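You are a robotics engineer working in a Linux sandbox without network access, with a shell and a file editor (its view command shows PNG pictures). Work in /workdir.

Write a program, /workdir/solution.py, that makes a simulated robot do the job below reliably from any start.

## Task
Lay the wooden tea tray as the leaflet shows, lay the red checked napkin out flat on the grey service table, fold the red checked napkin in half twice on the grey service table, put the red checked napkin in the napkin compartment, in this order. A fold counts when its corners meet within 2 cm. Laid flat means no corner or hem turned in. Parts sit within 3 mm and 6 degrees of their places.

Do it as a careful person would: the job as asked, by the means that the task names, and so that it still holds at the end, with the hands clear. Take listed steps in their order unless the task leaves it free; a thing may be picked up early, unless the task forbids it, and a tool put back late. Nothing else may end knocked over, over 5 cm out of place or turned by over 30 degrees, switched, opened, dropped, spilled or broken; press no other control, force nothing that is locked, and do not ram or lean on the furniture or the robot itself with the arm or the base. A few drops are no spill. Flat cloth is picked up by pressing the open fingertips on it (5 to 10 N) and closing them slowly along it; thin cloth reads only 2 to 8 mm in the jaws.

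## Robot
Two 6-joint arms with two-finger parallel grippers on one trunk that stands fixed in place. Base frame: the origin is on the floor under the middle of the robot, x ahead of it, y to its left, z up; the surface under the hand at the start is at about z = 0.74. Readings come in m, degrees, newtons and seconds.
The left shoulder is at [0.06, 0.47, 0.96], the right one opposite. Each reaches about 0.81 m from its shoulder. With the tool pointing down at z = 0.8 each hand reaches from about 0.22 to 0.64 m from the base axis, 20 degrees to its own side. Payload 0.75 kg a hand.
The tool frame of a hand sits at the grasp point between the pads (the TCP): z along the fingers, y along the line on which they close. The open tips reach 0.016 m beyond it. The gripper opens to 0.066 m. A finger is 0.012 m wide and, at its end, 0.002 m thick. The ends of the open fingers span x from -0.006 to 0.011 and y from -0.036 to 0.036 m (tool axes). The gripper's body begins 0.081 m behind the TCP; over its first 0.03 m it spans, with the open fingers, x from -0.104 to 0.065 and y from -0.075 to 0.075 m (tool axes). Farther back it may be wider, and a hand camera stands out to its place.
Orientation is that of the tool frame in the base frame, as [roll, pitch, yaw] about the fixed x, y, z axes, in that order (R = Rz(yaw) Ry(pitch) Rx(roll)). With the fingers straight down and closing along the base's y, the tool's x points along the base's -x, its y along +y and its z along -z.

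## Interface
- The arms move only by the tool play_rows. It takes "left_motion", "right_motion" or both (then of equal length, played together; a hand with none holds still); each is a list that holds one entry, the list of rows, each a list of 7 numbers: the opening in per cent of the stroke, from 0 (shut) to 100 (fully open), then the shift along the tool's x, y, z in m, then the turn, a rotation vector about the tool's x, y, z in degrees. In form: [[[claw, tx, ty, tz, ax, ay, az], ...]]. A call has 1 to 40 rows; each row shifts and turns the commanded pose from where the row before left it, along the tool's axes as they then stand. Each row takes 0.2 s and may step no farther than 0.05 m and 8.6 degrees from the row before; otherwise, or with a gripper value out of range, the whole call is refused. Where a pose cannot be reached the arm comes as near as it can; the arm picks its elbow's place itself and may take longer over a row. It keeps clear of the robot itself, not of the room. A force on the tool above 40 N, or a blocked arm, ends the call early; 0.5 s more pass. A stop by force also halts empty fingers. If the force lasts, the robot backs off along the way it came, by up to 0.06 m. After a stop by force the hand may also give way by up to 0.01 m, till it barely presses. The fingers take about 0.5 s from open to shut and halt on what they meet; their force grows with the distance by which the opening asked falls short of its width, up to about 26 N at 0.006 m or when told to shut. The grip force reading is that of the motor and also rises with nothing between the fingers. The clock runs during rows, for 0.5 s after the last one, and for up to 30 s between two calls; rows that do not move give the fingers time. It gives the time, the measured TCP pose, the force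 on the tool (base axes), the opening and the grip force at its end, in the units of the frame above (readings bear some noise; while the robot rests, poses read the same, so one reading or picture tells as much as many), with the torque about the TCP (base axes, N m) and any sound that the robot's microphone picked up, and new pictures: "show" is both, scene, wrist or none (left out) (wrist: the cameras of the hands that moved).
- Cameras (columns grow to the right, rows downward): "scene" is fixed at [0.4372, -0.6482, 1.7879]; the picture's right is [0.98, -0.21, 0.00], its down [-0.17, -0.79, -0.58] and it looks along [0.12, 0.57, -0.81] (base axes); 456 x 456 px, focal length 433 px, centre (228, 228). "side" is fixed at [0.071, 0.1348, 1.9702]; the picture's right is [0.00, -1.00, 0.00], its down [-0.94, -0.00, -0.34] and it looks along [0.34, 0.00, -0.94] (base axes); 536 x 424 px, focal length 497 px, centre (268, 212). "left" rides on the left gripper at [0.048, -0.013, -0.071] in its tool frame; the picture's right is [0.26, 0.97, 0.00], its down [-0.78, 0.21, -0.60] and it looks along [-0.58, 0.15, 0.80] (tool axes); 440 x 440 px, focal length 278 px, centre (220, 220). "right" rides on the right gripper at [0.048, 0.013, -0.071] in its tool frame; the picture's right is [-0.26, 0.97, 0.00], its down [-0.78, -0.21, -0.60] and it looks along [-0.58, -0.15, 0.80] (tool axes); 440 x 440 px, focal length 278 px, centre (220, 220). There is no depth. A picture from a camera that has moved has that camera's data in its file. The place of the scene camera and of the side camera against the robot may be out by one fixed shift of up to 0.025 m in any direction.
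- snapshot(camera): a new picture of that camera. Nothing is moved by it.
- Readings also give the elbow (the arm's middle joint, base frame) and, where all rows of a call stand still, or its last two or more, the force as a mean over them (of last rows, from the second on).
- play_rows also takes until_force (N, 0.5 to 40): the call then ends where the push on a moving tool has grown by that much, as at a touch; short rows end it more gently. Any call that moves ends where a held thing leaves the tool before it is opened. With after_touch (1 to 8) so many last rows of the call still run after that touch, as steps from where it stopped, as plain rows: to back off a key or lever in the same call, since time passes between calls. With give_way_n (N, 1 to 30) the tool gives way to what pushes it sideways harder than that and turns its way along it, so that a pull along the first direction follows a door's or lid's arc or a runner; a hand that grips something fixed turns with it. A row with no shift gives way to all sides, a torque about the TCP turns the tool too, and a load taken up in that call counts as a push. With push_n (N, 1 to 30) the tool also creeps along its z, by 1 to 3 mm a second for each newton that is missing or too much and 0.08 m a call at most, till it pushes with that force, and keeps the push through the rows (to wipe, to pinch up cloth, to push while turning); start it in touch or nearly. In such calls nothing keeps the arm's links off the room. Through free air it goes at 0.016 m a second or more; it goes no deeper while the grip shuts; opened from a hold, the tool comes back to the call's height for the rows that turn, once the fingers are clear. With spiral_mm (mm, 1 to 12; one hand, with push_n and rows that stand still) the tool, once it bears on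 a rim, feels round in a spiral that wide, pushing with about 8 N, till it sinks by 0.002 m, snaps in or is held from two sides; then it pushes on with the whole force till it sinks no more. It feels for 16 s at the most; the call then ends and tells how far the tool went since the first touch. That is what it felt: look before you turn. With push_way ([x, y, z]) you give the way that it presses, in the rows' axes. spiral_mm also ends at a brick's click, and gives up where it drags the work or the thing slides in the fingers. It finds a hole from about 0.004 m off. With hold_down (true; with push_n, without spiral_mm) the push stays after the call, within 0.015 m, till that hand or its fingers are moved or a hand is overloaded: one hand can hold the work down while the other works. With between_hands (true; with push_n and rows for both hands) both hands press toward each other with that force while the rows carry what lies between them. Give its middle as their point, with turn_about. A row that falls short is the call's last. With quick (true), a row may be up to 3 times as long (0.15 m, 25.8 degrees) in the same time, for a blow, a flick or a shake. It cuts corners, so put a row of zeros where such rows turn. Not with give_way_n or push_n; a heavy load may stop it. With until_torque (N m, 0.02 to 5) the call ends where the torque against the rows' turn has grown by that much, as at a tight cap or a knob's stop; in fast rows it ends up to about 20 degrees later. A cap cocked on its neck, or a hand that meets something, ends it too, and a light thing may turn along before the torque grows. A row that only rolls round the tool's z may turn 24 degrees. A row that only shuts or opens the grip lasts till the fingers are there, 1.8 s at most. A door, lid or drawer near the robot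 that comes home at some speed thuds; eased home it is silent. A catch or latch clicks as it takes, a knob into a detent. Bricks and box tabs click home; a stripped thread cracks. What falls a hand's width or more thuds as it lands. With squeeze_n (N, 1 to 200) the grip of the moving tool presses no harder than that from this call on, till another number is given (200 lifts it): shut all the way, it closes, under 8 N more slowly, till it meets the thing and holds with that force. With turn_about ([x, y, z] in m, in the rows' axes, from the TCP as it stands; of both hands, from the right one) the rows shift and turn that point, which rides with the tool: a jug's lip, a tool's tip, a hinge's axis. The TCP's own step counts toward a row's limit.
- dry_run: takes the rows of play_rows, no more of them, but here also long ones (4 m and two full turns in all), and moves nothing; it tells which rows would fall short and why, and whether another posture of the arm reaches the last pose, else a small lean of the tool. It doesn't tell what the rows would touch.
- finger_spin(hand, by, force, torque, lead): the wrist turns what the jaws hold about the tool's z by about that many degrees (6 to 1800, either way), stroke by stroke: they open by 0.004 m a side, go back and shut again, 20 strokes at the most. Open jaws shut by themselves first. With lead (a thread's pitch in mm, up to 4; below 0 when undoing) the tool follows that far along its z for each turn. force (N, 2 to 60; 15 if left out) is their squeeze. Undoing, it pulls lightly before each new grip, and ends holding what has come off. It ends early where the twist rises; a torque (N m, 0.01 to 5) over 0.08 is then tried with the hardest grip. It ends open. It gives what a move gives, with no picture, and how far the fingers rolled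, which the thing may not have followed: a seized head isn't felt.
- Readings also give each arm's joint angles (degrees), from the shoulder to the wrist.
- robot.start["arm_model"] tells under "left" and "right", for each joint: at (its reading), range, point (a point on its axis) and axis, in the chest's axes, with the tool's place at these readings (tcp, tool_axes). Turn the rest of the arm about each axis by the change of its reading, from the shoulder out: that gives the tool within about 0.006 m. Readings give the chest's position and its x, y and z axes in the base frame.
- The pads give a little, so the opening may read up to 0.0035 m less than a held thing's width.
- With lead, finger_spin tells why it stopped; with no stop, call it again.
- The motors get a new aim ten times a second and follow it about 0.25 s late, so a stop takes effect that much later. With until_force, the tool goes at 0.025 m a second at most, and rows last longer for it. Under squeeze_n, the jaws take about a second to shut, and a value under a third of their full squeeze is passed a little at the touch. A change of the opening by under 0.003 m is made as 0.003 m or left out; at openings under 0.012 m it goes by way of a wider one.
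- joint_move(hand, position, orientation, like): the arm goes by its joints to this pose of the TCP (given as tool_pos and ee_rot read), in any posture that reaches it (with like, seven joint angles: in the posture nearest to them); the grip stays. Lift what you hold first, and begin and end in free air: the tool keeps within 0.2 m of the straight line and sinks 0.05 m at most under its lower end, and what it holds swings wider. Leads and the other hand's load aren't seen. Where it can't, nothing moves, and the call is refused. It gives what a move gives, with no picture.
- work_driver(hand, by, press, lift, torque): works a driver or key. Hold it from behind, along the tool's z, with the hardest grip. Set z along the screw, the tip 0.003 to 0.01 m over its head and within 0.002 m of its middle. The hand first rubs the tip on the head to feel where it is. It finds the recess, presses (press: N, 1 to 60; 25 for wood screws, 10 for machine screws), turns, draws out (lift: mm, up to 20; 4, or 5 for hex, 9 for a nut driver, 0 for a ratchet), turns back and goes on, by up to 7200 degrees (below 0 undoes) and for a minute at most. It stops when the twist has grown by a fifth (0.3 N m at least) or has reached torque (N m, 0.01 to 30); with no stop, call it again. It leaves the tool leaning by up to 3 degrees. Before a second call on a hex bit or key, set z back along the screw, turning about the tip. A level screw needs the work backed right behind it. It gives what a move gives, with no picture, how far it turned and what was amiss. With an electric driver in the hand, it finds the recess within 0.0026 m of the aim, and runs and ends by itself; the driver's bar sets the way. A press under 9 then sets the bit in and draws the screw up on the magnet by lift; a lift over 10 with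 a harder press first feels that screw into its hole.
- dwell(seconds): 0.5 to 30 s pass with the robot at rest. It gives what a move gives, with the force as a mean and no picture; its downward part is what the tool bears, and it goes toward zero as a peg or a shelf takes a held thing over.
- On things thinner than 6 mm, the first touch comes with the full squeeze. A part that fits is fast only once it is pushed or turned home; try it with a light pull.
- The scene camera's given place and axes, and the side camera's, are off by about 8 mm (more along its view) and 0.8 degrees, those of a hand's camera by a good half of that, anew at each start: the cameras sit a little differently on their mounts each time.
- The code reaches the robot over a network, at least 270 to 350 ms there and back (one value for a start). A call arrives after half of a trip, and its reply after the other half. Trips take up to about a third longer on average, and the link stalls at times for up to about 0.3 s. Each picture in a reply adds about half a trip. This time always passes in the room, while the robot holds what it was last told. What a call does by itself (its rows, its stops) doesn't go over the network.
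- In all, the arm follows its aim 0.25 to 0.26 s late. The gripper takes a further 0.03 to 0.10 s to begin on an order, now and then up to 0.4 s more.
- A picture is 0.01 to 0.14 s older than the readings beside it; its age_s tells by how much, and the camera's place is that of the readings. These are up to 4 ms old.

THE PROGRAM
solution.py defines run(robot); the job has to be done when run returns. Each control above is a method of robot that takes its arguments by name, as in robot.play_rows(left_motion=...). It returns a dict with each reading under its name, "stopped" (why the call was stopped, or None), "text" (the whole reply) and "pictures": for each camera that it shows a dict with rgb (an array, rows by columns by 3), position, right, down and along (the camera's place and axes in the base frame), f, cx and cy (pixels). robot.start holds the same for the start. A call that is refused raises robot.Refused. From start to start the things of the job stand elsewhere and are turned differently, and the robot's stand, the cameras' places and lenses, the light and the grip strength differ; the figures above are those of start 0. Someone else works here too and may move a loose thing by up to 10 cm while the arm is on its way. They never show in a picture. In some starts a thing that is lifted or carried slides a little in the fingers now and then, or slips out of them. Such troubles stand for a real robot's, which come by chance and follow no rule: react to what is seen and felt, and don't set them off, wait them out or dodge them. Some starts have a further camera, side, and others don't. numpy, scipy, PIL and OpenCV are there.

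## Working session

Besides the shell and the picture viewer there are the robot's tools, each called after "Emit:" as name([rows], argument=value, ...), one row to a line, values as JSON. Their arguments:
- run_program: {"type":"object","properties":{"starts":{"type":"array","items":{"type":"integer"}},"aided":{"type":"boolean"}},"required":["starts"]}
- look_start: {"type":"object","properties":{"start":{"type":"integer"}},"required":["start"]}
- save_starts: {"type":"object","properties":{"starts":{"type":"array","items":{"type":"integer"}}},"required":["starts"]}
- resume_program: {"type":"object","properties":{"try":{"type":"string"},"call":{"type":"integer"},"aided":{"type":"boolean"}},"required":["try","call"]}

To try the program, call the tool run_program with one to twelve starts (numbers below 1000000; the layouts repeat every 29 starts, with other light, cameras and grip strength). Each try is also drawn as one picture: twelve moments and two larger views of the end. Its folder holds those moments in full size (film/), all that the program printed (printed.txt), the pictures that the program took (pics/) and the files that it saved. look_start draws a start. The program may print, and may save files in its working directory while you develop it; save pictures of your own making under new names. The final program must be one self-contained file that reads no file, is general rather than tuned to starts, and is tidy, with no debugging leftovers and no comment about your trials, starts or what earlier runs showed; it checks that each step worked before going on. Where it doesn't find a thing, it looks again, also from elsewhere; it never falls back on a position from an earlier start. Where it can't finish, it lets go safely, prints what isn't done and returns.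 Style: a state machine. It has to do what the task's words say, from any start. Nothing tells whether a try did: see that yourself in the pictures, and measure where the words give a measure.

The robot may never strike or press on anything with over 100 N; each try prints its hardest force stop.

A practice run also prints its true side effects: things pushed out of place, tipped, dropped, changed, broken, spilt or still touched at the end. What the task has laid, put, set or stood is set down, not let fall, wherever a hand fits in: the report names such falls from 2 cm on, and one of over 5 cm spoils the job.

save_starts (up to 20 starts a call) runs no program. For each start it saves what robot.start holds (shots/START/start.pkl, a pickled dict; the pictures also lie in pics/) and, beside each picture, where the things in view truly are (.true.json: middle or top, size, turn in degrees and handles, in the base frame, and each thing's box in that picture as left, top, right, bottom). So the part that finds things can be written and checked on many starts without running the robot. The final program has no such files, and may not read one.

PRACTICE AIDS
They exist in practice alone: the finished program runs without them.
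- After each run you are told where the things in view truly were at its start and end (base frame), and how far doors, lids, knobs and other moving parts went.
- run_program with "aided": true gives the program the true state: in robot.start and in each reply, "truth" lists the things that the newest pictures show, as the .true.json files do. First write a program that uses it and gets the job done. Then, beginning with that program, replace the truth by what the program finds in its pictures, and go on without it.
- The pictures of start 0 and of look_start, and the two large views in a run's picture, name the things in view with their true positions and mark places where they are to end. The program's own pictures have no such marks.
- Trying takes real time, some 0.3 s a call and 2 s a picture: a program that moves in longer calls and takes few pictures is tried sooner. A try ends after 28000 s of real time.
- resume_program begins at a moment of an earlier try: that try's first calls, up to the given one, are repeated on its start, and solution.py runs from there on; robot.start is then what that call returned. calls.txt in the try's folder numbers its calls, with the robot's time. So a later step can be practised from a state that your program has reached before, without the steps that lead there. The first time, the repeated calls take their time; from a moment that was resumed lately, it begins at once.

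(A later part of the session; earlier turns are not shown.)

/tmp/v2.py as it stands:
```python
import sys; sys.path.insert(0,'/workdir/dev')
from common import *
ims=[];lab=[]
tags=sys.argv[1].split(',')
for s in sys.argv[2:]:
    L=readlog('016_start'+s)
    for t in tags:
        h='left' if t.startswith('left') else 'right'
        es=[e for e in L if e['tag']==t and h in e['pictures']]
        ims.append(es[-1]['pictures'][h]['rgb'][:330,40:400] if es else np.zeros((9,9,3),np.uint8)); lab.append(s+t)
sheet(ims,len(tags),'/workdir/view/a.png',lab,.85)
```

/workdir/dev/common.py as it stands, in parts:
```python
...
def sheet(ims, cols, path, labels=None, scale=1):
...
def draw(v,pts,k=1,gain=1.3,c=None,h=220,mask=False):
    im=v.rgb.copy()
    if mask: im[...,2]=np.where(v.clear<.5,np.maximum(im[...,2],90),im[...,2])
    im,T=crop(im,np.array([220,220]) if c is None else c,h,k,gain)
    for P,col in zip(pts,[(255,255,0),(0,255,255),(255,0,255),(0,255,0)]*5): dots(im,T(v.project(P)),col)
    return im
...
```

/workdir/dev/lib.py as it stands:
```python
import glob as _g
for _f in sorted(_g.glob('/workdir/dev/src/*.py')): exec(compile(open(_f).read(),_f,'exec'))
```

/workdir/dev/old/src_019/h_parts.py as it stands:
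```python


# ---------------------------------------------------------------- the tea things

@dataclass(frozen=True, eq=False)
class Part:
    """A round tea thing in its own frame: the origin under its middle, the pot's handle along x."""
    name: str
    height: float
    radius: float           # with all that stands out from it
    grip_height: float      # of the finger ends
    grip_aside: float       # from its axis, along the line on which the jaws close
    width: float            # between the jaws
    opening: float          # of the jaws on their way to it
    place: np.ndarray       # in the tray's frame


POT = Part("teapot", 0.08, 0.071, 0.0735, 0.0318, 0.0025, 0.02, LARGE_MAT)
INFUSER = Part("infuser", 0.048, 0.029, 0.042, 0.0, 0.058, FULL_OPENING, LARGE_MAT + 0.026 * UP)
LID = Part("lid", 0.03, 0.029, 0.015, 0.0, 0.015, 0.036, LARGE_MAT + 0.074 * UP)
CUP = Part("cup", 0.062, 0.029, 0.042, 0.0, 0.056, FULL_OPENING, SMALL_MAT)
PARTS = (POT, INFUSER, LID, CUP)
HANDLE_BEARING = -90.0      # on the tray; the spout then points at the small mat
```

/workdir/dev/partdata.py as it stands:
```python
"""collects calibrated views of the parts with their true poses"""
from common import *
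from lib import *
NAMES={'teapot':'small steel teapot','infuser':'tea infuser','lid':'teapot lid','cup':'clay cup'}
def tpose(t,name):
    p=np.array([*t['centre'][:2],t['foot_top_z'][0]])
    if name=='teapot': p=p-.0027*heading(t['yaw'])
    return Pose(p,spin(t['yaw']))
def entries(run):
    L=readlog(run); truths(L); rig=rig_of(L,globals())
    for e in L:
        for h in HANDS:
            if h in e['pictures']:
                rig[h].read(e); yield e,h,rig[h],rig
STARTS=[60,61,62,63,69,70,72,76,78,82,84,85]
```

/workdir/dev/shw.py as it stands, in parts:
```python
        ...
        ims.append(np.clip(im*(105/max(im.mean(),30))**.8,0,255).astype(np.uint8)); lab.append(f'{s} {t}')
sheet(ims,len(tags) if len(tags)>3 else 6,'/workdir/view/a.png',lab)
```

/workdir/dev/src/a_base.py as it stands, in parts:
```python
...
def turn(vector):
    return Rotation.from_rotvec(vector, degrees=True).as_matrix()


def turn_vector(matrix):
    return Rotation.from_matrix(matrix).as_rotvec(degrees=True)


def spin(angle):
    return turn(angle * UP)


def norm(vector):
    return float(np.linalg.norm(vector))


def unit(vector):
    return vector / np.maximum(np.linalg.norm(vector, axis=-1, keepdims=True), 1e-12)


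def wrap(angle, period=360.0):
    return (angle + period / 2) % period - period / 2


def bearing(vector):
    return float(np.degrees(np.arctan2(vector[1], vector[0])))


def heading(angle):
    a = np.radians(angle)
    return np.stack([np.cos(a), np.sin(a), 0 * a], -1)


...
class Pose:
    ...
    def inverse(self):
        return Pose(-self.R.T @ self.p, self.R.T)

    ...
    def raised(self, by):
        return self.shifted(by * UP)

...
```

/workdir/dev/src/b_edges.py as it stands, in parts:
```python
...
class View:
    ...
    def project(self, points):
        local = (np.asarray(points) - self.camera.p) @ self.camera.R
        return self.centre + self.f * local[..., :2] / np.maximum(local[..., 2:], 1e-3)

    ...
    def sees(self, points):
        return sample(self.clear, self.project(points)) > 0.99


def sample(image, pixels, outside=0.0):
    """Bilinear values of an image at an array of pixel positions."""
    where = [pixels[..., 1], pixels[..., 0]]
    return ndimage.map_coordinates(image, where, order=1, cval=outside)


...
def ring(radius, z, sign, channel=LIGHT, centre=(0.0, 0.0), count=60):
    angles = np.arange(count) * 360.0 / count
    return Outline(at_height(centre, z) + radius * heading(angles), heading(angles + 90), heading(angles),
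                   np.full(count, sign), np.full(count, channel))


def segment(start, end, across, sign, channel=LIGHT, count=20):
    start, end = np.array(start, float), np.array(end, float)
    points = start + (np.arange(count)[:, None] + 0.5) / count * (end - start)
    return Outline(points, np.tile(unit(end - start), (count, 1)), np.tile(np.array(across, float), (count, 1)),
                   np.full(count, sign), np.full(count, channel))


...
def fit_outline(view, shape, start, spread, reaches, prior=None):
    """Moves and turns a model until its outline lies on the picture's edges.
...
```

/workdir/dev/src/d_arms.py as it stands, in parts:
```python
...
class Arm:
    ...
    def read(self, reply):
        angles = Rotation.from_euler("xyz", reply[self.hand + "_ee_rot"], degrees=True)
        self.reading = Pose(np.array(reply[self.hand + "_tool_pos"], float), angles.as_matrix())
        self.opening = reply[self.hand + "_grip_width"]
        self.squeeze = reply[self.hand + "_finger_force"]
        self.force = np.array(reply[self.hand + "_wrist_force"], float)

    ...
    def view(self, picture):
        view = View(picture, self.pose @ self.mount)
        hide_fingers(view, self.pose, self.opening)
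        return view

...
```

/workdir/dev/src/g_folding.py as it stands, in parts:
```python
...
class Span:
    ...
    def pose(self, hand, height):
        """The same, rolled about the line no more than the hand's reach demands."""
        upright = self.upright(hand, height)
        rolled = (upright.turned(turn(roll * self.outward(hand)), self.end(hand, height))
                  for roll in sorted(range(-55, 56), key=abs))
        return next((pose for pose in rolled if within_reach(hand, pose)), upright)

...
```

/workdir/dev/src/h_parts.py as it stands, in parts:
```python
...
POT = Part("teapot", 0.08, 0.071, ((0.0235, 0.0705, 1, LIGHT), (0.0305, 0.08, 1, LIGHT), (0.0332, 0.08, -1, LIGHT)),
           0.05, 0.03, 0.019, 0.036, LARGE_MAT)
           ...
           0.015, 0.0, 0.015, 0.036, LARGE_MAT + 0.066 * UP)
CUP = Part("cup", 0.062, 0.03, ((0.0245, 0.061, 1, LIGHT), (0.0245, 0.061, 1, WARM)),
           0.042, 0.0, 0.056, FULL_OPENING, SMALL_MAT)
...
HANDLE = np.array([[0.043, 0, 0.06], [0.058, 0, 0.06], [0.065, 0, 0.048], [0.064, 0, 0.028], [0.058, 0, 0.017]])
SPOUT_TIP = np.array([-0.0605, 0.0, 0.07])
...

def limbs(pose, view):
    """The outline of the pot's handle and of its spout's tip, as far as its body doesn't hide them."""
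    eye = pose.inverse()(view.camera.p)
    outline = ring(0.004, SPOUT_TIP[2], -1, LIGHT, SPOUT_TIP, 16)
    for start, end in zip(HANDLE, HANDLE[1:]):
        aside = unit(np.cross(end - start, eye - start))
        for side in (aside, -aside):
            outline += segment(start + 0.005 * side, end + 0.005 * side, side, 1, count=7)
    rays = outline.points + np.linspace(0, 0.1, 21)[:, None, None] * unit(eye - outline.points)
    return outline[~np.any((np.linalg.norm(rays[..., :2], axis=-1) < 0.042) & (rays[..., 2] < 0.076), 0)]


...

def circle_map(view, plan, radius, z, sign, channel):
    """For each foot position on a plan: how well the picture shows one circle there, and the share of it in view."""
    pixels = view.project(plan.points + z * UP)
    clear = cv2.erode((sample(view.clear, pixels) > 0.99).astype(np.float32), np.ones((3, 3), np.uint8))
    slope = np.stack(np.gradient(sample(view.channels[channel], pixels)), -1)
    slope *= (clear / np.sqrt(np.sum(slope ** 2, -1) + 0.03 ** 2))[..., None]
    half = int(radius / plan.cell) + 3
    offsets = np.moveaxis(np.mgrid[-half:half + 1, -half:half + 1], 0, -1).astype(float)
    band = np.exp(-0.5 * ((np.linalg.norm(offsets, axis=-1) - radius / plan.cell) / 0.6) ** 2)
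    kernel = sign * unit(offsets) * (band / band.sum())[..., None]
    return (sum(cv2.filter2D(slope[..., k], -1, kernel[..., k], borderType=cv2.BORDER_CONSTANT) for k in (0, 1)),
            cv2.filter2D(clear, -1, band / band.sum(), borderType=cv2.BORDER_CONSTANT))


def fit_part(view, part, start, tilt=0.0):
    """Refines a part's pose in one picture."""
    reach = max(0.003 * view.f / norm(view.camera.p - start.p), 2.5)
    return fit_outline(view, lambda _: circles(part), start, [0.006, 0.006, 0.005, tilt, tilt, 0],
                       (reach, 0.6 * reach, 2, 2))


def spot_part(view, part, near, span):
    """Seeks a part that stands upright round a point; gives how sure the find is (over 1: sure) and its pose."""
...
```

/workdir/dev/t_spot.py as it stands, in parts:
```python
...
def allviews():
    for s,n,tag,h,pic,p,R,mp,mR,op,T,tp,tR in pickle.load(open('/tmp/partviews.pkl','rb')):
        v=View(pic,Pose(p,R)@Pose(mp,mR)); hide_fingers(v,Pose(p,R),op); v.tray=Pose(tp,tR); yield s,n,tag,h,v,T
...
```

```bash
cd /workdir/dev; cat > t_yaw.py <<'E'
from t_spot import *
def in_sight(points,pose,view):
    eye=pose.inverse()(view.camera.p)
    rays=points+np.linspace(0,.1,21).reshape(-1,*[1]*points.ndim)*unit(eye-points)
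    return ~np.any((np.linalg.norm(rays[...,:2],axis=-1)<.042)&(rays[...,2]<.076),0)&view.sees(pose(points))
def scores(view,pose,angles):
    rgb=cv2.GaussianBlur(view.rgb.astype(np.float32),(0,0),.8); hi=np.log(rgb.max(2)+6); lo=np.log(rgb.min(2)+6)
    line=np.concatenate([np.linspace(a,b,5,endpoint=False) for a,b in zip(HANDLE,HANDLE[1:])]); tang=np.repeat(np.diff(HANDLE,axis=0),5,0)
    out=[]
    for a in angles:
        P=Pose(pose.p,spin(a)); eye=P.inverse()(view.camera.p); side=unit(np.cross(tang,eye-line)); at=lambda im,q:sample(im,view.project(P(q)))
        ok=in_sight(line,P,view)&view.sees(P(line+.008*side))&view.sees(P(line-.008*side))
        mid=np.maximum(at(hi,line+.003*side),at(hi,line-.003*side)); A,B=at(hi,line+.0075*side),at(hi,line-.0075*side)
        d=(np.minimum(A,B)+(A+B)/2)/2-mid
        h=np.sum(ok*np.clip(d/.4,-.5,1))
        r=heading(np.arange(0,360,30.)); inner=at(lo,SPOUT_TIP+.002*r); outer=at(lo,SPOUT_TIP+.0062*r)
        sp=np.clip(np.percentile(inner-outer,20)/.25,-.2,1)*in_sight(SPOUT_TIP[None],P,view)[0]
        out.append((h,8*sp))
    return np.array(out)
Y=[]; ims=[]; lab=[]; angles=np.arange(-180,180,2.)
for s,n,tag,h,v,T in allviews():
    p=POT; t=T[NAMES[p.name]]; P=tpose(t,p.name)
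    if t['tilt']>3 or not v.sees(P([[0,0,.08]]))[0] or ('check' in tag and 'teapot' not in tag): continue
    q,E=spot_part(v,p,P.p,.02)
    if q<1: continue
    S=scores(v,E,angles); sc=S.sum(1); b=np.argmax(sc); m=sc[b]-sc[np.abs(wrap(angles-angles[b]))>15].max()
    G=fit_outline(v,lambda x:limbs(x,v),Pose(E.p,spin(angles[b])),[0,0,0,0,0,2],(3,2)).pose
    Y.append((wrap(angles[b]-t['yaw']),wrap(bearing(G.R[:,0])-t['yaw']),m,*S[b],'teapot' in tag,s,n))
    if m<3 or abs(Y[-1][1])>3:
        c=v.project(P([0,0,.05])); hh=v.f*.1/norm(v.camera.p-P.p); ims.append(draw(v,[G(limbs(G,v).points[::3])],110/hh,1.3,c,hh)[:219,:219]); lab.append('%d %d %.1f e%.0f'%(s,n,m,Y[-1][1]))
Y=np.array(Y); print(np.round(Y[np.argsort(Y[:,2])][:16],1)); g=Y[Y[:,2]>3]; print(len(g),len(Y),np.std(g[:,:2],0),np.abs(g[:,:2]).max(0),g[:,:2].mean(0))
sheet(ims[:21],7,'/workdir/view/a.png',lab)
E
time python3 t_yaw.py
```

```text
[[   3.     1.1    0.1    1.1   -0.     0.    69.    13. ]
 [   1.     0.6    0.3   -0.1    8.     1.    62.    38. ]
 [ -93.   -93.     0.7   -1.3    6.9    1.    60.    16. ]
 [  -1.     0.6    0.9    8.2    0.     1.    78.    17. ]
 [  -6.    -5.4    0.9    2.3    7.     1.    85.    35. ]
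 [-137.  -136.9    1.1   -0.5    3.6    1.    60.    17. ]
 [   3.     3.     1.3    2.4   -0.2    1.    62.    19. ]
 [   2.     1.8    1.5    8.1    1.8    1.    85.    34. ]
 [   0.    -0.9    1.8    9.    -0.     1.    70.    34. ]
 [  -1.     0.3    1.9    0.     8.     0.    60.    14. ]
 [  -1.    -0.6    2.4    1.1    8.     1.    60.    33. ]
 [   1.     1.2    2.4    2.3    8.     1.    82.    33. ]
 [  -1.    -1.2    2.5    3.1   -0.3    1.    62.    18. ]
 [   1.     0.9    2.6   -0.5    8.     0.    78.    12. ]
 [  -1.    -1.     2.8    3.4   -0.     1.    69.    17. ]
 [  -2.    -0.8    3.2    3.     8.     1.    70.    33. ]]
60 75 [0.9326 0.8114] [3.     1.7655] [-0.2167 -0.1206]
real	0m6.433s
user	0m6.543s
sys	0m0.088s
```

View /workdir/view/a.png

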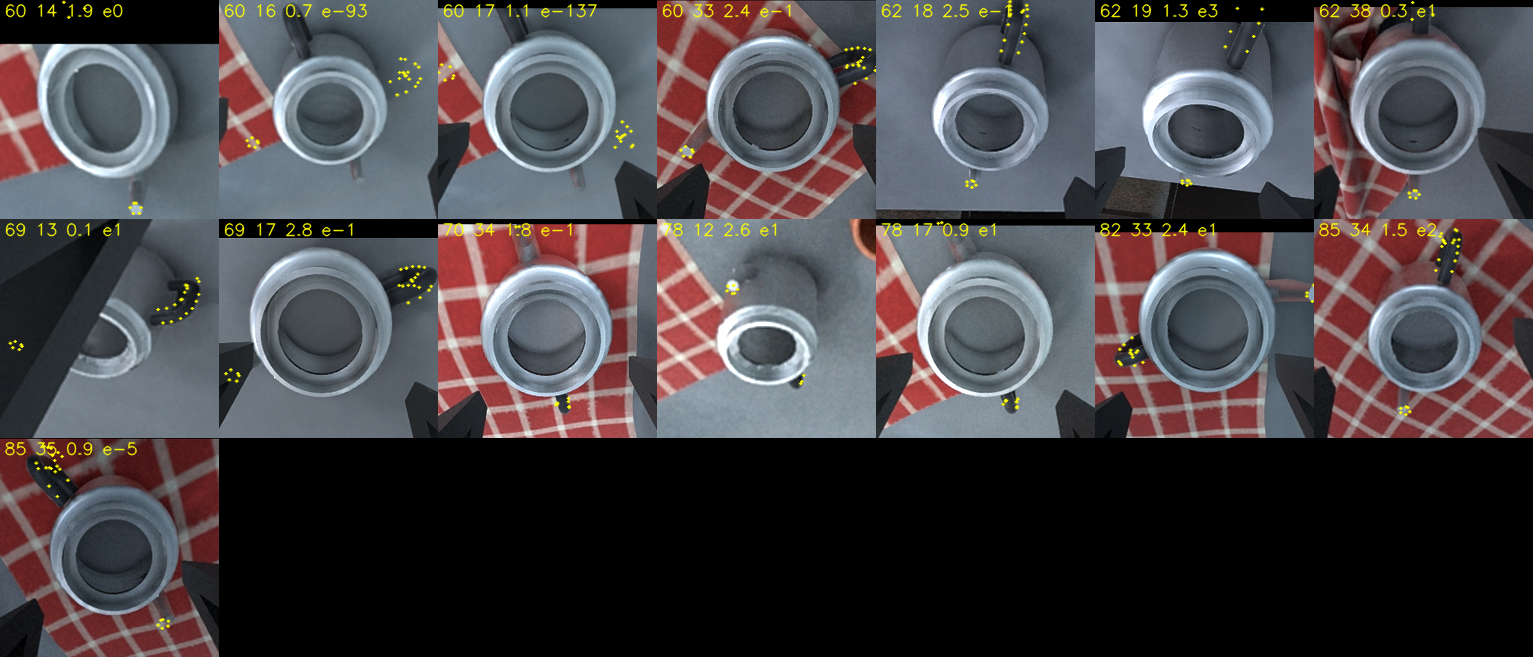

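```bash
cd /workdir/dev; python3 - <<'E'
s=open('src/h_parts.py').read()
a=s.index('def limbs'); b=s.index('def circle_map')
s=s[:a]+'''def clear_of_body(points, eye):
    """Which points of the pot its body doesn't hide from an eye, both in the pot's frame."""
    rays = points + np.linspace(0, 0.1, 21)[:, None, None] * unit(eye - points)
    return ~np.any((np.linalg.norm(rays[..., :2], axis=-1) < 0.042) & (rays[..., 2] < 0.076), 0)


def handle_outline(pose, view):
    """The silhouette of the pot's handle."""
    eye, sides = pose.inverse()(view.camera.p), []
    for start, end in zip(HANDLE, HANDLE[1:]):
        aside = unit(np.cross(end - start, eye - start))
        sides += [segment(start + 0.005 * side, end + 0.005 * side, side, 1, count=6) for side in (aside, -aside)]
    outline = sum(sides[1:], sides[0])
    sights = unit(outline.points + 0.002 * outline.across - eye)
    middles = outline.points - 0.005 * outline.across - eye
    on_itself = np.linalg.norm(np.cross(sights[:, None], middles), axis=-1).min(1) < 0.0058
    return outline[~on_itself & clear_of_body(outline.points, eye)]


def handle_evidence(view, pose, angles):
    """For each turn of the pot: how well the picture shows a black handle, and a bright spout tip opposite."""
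    smooth = np.log(cv2.GaussianBlur(view.rgb.astype(np.float32), (0, 0), 0.8) + 6)
    most, least, around = smooth.max(2), smooth.min(2), heading(np.arange(0.0, 360.0, 30.0))
    scores = []
    for angle in angles:
        tried = Pose(pose.p, pose.R @ spin(angle))
        outline = handle_outline(tried, view)
        outer, inner = (tried(outline.points + gap * outline.across) for gap in (0.0025, -0.002))
        darker = np.clip((sample(most, view.project(outer)) - sample(most, view.project(inner))) / 0.4, -0.5, 1)
        darker *= view.sees(outer) & view.sees(inner)
        flanks = [darker[side * outline.across[:, 1] > 0].sum() for side in (1, -1)]
        middle, rim = (sample(least, view.project(tried(SPOUT_TIP + r * around))) for r in (0.002, 0.0062))
        shown = view.sees(tried(SPOUT_TIP[None])) & clear_of_body(SPOUT_TIP[None], tried.inverse()(view.camera.p))
        scores.append(min(flanks) + darker.sum() / 4 + 4 * shown[0] * np.clip(np.percentile(middle - rim, 20) / 0.25, 0, 1))
    return np.array(scores)


def turn_pot(sightings, span=180):
    """The pot's pose with its handle where the pictures show it, and how far that turn beats any other.

    Each sighting is a view and the pot's pose in it, all with the same first guess at the turn.
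    """
    angles = np.arange(-span, span, 2.0)
    scores = sum(handle_evidence(view, pose, angles) for view, pose in sightings)
    best, pose = np.argmax(scores), sightings[-1][1]
    apart = wrap(angles - angles[best])
    weights = np.maximum(scores - 0.6 * scores[best], 0) * (np.abs(apart) < 9) + 1e-9 * (apart == 0)
    lead = scores[best] - np.max(scores[np.abs(apart) > 15], initial=0.0)
    return Pose(pose.p, pose.R @ spin(angles[best] + weights @ apart / weights.sum())), lead


'''+s[b:]
s=s.replace("(0.0245, 0.061, 1, LIGHT), (0.0245, 0.061, 1, WARM)","(0.0245, 0.062, 1, LIGHT), (0.0245, 0.062, 1, WARM)")
open('src/h_parts.py','w').write(s)
E
cat > t_yaw.py <<'E'
from t_spot import *
Y=[]; ims=[]; lab=[]
for s,n,tag,h,v,T in allviews():
    p=POT; t=T[NAMES[p.name]]; P=tpose(t,p.name)
    if t['tilt']>3 or not v.sees(P([[0,0,.08]]))[0] or ('check' in tag and 'teapot' not in tag): continue
    q,E=spot_part(v,p,P.p,.02)
    if q<1: continue
    G,m=turn_pot([(v,E)])
    Y.append((wrap(bearing(G.R[:,0])-t['yaw']),m,'teapot' in tag,s,n))
    if 'check' in tag: print(np.round(Y[-1],1))
Y=np.array(Y); print(np.round(Y[np.argsort(Y[:,1])][:16],1)); g=Y[Y[:,1]>3]; print(len(g),len(Y),np.std(g[:,0]),np.abs(g[:,0]).max(0),g[:,0].mean(0))
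E
time python3 t_yaw.py; python3 /tmp/v2.py "right infuser set,check infuser,right lid carry,right lid set,right lid after,check lid" 60 70 78
```

```text
[ 0.4 16.   1.  60.  50. ]
[ 2.   9.7  1.  62.  55. ]
[-0.9  4.2  1.  63.  56. ]
[-0.2  3.6  1.  69.  48. ]
[-0.  12.5  1.  70.  51. ]
[ 0.1 16.5  1.  76.  55. ]
[ 1.   9.1  1.  78.  52. ]
[-0.4  4.8  1.  84.  54. ]
[[ -93.7    1.     0.    60.    14. ]
 [  -0.     1.4    0.    76.    14. ]
 [-179.     1.7    1.    63.    36. ]
 [-166.     1.8    0.    78.    12. ]
 [  -0.1    1.9    1.    78.    17. ]
 [ 169.2    2.1    0.    72.    12. ]
 [  -0.9    2.6    1.    70.    34. ]
 [  -1.8    3.2    1.    60.    17. ]
 [  -0.5    3.2    1.    76.    33. ]
 [  53.1    3.4    1.    62.    38. ]
 [  -0.2    3.6    1.    69.    48. ]
 [   2.1    3.9    1.    62.    19. ]
 [  -0.9    4.2    1.    63.    56. ]
 [-167.     4.7    0.    69.    12. ]
 [  -0.4    4.8    1.    84.    54. ]
 [  -0.1    5.8    1.    69.    31. ]]
68 75 21.202750707815778 167.0 -1.7369082383573107
real	0m10.084s
user	0m10.137s
sys	0m0.148s
```

View /workdir/view/a.png

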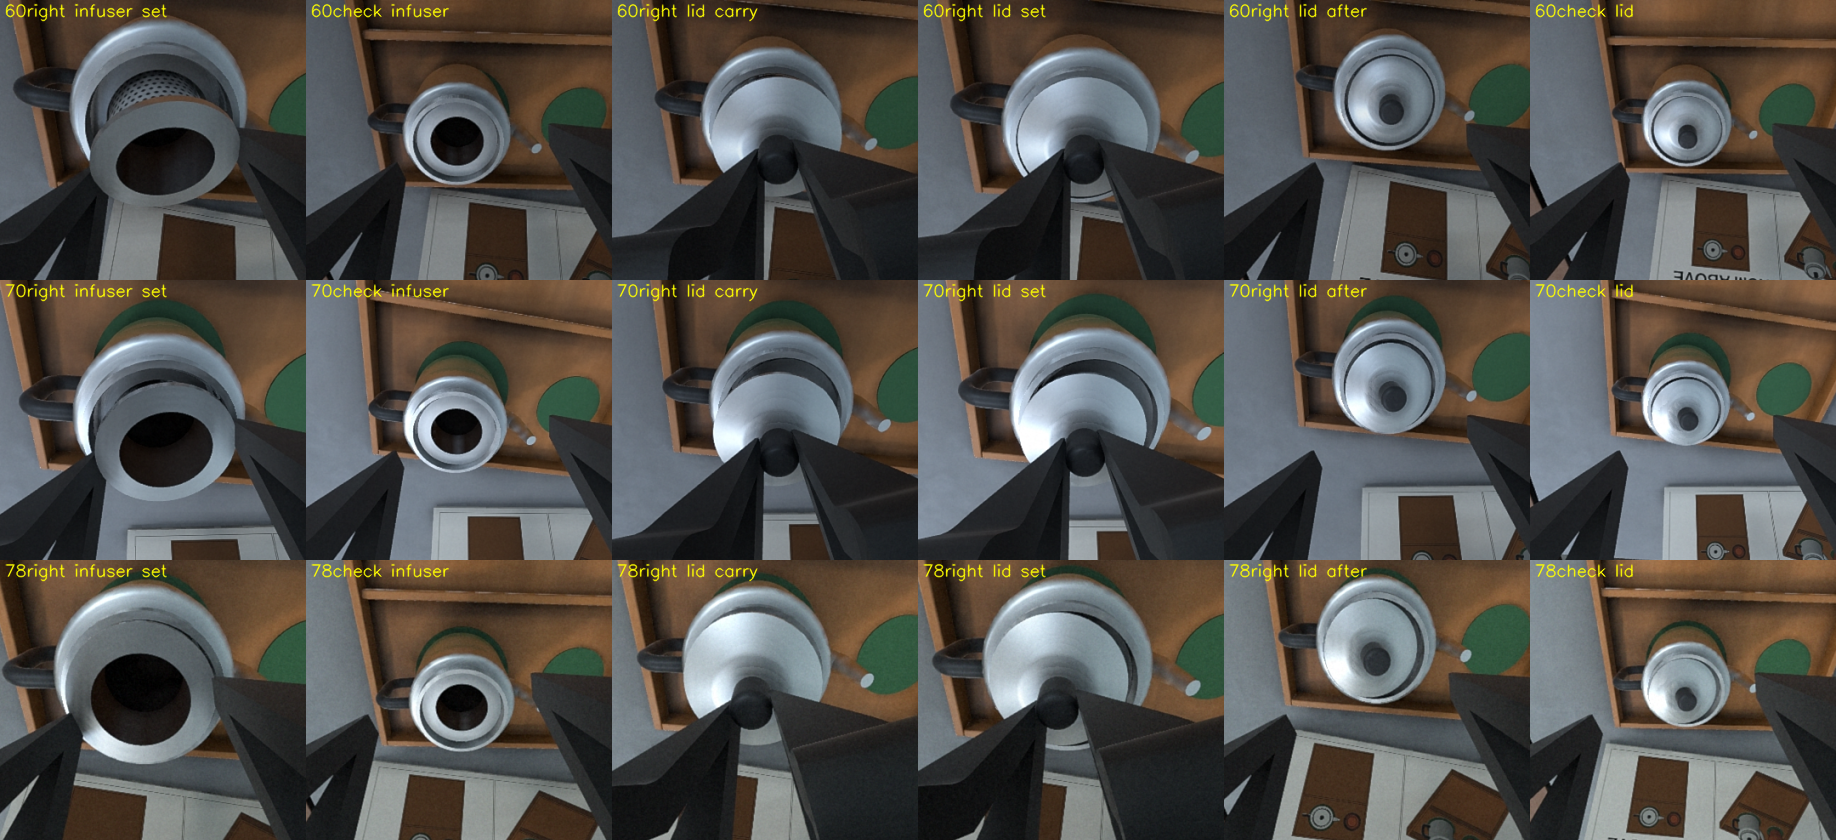

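```bash
cd /workdir/dev; cat > t_held.py <<'E'
from partdata import *
ims=[];lab=[]
for s in STARTS:
    out=[]; near=None
    for e,h,arm,rig in entries(f'016_start{s}'):
        w=e['tag'].split()
        if w[0]=='check' and w[1]=='teapot': v=arm.view(e['pictures'][h]); pot=spot_part(v,POT,rig.tray(LARGE_MAT),.02)[1]
        if w[0]=='check' and w[1]=='infuser': v=arm.view(e['pictures'][h]); pot=Pose(spot_part(v,INFUSER,rig.tray(INFUSER.place),.02)[1].p-.025*UP)
        if e['tag'] in('right lid after','check lid') and s not in(62,82,85):
            v=arm.view(e['pictures'][h]); t=e['T']['teapot lid']; o=ring(.0332,.08,-1)+ring(.0395,.069,-1)+ring(.0305,.08,1)
            P=fit_outline(v,lambda _:o,pot,[.002]*3+[0]*3,(2,2)); S=P.pose.raised(.066)
            f=fit_outline(v,lambda _:ring(.029,.01,-1),S,[.0004]*3+[0]*3,(2,)); k=fit_outline(v,lambda _:ring(.008,.028,1),S,[.004,.004,0,0,0,0],(6,4,2,2))
            print(s,e['tag'],'tilt',t['tilt'],'pot',np.round((P.pose.p-pot.p)*1000,1),'%.2f'%P.support,'edge %.2f'%f.support,'knob',np.round((k.pose.p-S.p)*1000,1),'%.2f'%k.support)
        if len(w)!=3 or w[0] not in HANDS: continue
        p=[p for p in PARTS if p.name==w[1]][0]; v=arm.view(e['pictures'][h]); P=tpose(e['T'][NAMES[p.name]],p.name)
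        if w[2]=='near': q,near=spot_part(v,p,P.p,.012)
        if w[2]=='grip': held=arm.pose.inverse()@near
        if w[2]=='carry' and arm.opening>.002:
            X=arm.pose@held; q,E=spot_part(v,p,X.p,.01); f=fit_part(v,p,E,3)
            out.append('%s%s q%.2f s%.2f/%.2f %s %s'%(h[0],p.name[:3],q,f.support,f.seen,np.round((f.pose.p-X.p)*1000,1),np.round(turn_vector(f.pose.R)[:2])))
    print(s,*[o for o in out if o[0]=='r'],sep='\n    ')
E
time python3 t_held.py
```

```text
60 right lid after tilt 0 pot [-0.4 -0.3 -1.3] 0.73 edge 1.00 knob [ 0.2  0.5 -0. ] 0.97
60 check lid tilt 0 pot [-0.2 -0.3 -0.6] 0.85 edge 0.87 knob [-0.1  0.5 -0. ] 0.72
60
    rtea q0.95 s0.80/0.54 [-1.1  2.1  0.5] [ 2. -1.]
    rinf q1.06 s0.83/0.89 [ 0.3 -3.1  0.2] [2. 1.]
    rlid q0.97 s0.51/0.69 [-9.  -4.4  0.2] [-1. -1.]
    rcup q1.36 s0.86/0.80 [ 2.9 -1.8  0.5] [0. 1.]
61
62
    rtea q0.71 s0.51/0.51 [-5.2 -1.4  3.3] [-2. -0.]
    rinf q0.92 s0.80/0.90 [-2.5 -0.5  1.2] [1. 4.]
    rlid q0.66 s0.30/0.67 [-7.4  3.3  0.7] [ 0. -1.]
    rcup q0.50 s0.19/0.85 [-9.9 -3.5 -1.3] [ 0. -1.]
63 right lid after tilt 0 pot [ 0.3  0.1 -1.4] 0.85 edge 0.73 knob [ 0.1 -1.4 -0. ] 0.98
63 check lid tilt 0 pot [ 0.6  0.2 -1.5] 0.89 edge 0.68 knob [-0.1 -1.4 -0. ] 0.83
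63
    rinf q1.22 s0.79/0.89 [-1.8 -1.8  0.2] [-0.  1.]
    rlid q1.05 s0.68/0.64 [-15.6  -0.6   1. ] [-2.  2.]
    rcup q1.03 s0.70/0.82 [-2.6  2.3  4.6] [0. 0.]
69 right lid after tilt 0 pot [-0.8 -0.2 -1.7] 0.72 edge 0.47 knob [-1.2 -2.6  0. ] 0.32
69 check lid tilt 0 pot [-0.8  0.5 -1.3] 0.89 edge 1.00 knob [ 0.4 -0.6 -0. ] 0.75
69
    rtea q0.87 s0.88/0.55 [ 3.4 -3.5 -1.4] [ 1. -1.]
    rinf q0.94 s0.72/0.90 [-0.6 -0.2 -0.1] [-1.  1.]
    rlid q0.60 s0.29/0.99 [ 2.8  2.5 -4. ] [-3.  2.]
    rcup q1.24 s0.82/0.80 [-0.6  0.1  0.7] [0. 0.]
70 right lid after tilt 9 pot [ 0.2 -1.2 -1.6] 0.68 edge 0.17 knob [1.  2.5 0. ] 0.95
70 check lid tilt 9 pot [ 0.4 -0.9 -1.8] 0.81 edge 0.32 knob [1.6 2.3 0. ] 0.70
70
    rtea q1.01 s0.89/0.57 [ 4.3 -1.5  0.1] [ 2. -1.]
    rinf q0.97 s0.81/0.90 [-1.2  1.4  0.8] [-2.  0.]
    rlid q1.12 s0.52/0.74 [-15.1   0.8   3.4] [1. 1.]
    rcup q0.41 s0.14/0.75 [-31.3 -13.5   0.3] [0. 0.]
72
76 right lid after tilt 0 pot [-0.5 -0.4 -0.1] 0.71 edge 1.00 knob [ 0.8 -0.7 -0. ] 0.78
76 check lid tilt 0 pot [-0.4 -0.9 -0.2] 0.82 edge 0.72 knob [ 0.6 -0.6 -0. ] 0.72
76
    rinf q1.04 s0.75/0.88 [-0.5  0.1  0.9] [-0.  1.]
    rlid q1.02 s0.35/0.78 [-11.9  -0.6   2.3] [-0.  0.]
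    rcup q1.13 s0.78/0.85 [ 0.6 -0.8  0.9] [0. 1.]
78 right lid after tilt 11 pot [ 1.5 -0.1 -1.9] 0.55 edge 0.22 knob [0.4 0.6 0. ] 0.90
78 check lid tilt 11 pot [ 1.4  0.2 -0.4] 0.76 edge 0.25 knob [1.1 0.7 0. ] 0.70
78
    rtea q0.93 s0.76/0.50 [-2.5 -7.5  0.3] [-0.  1.]
    rinf q1.22 s0.84/0.91 [-0.1 -0.3  0.5] [ 1. -1.]
    rlid q0.92 s0.53/0.72 [-7.4 -2.   2. ] [-2. -3.]
    rcup q1.15 s0.81/0.82 [ 2.3 -1.2  2.9] [-1. -0.]
82
    rinf q1.17 s0.81/0.88 [ 1.7 -1.9  0.1] [ 0. -0.]
    rlid q0.67 s0.26/0.82 [-15.8  -7.    0.6] [-2.  3.]
    rcup q1.40 s0.84/0.87 [ 0.6 -0.9  0.1] [1. 0.]
84 right lid after tilt 4 pot [0.3 0.  0.2] 0.12 edge 0.05 knob [-1.5  1.5 -0. ] 0.22
84 check lid tilt 4 pot [ 0.1 -0.1  0.8] 0.20 edge 0.08 knob [4.2 2.8 0. ] 0.77
84
    rtea q1.20 s0.90/0.50 [ 2.5 -3.3  1.7] [ 1. -0.]
    rinf q1.13 s0.89/0.88 [ 0.7 -0.8  0.3] [2. 0.]
    rlid q0.36 s0.18/0.81 [-38.8   2.8  -1.1] [ 1. -1.]
    rcup q1.03 s0.77/0.83 [3.7 0.  0.4] [1. 0.]
85
    rinf q1.17 s0.85/0.97 [3.7 2.1 0.1] [-1.  0.]
    rlid q0.85 s0.33/0.78 [-16.3 -11.3   0.9] [-1.  1.]
    rcup q1.30 s0.68/0.87 [-0.8  0.3  0. ] [0. 1.]
real	0m8.578s
user	0m8.414s
sys	0m0.348s
```

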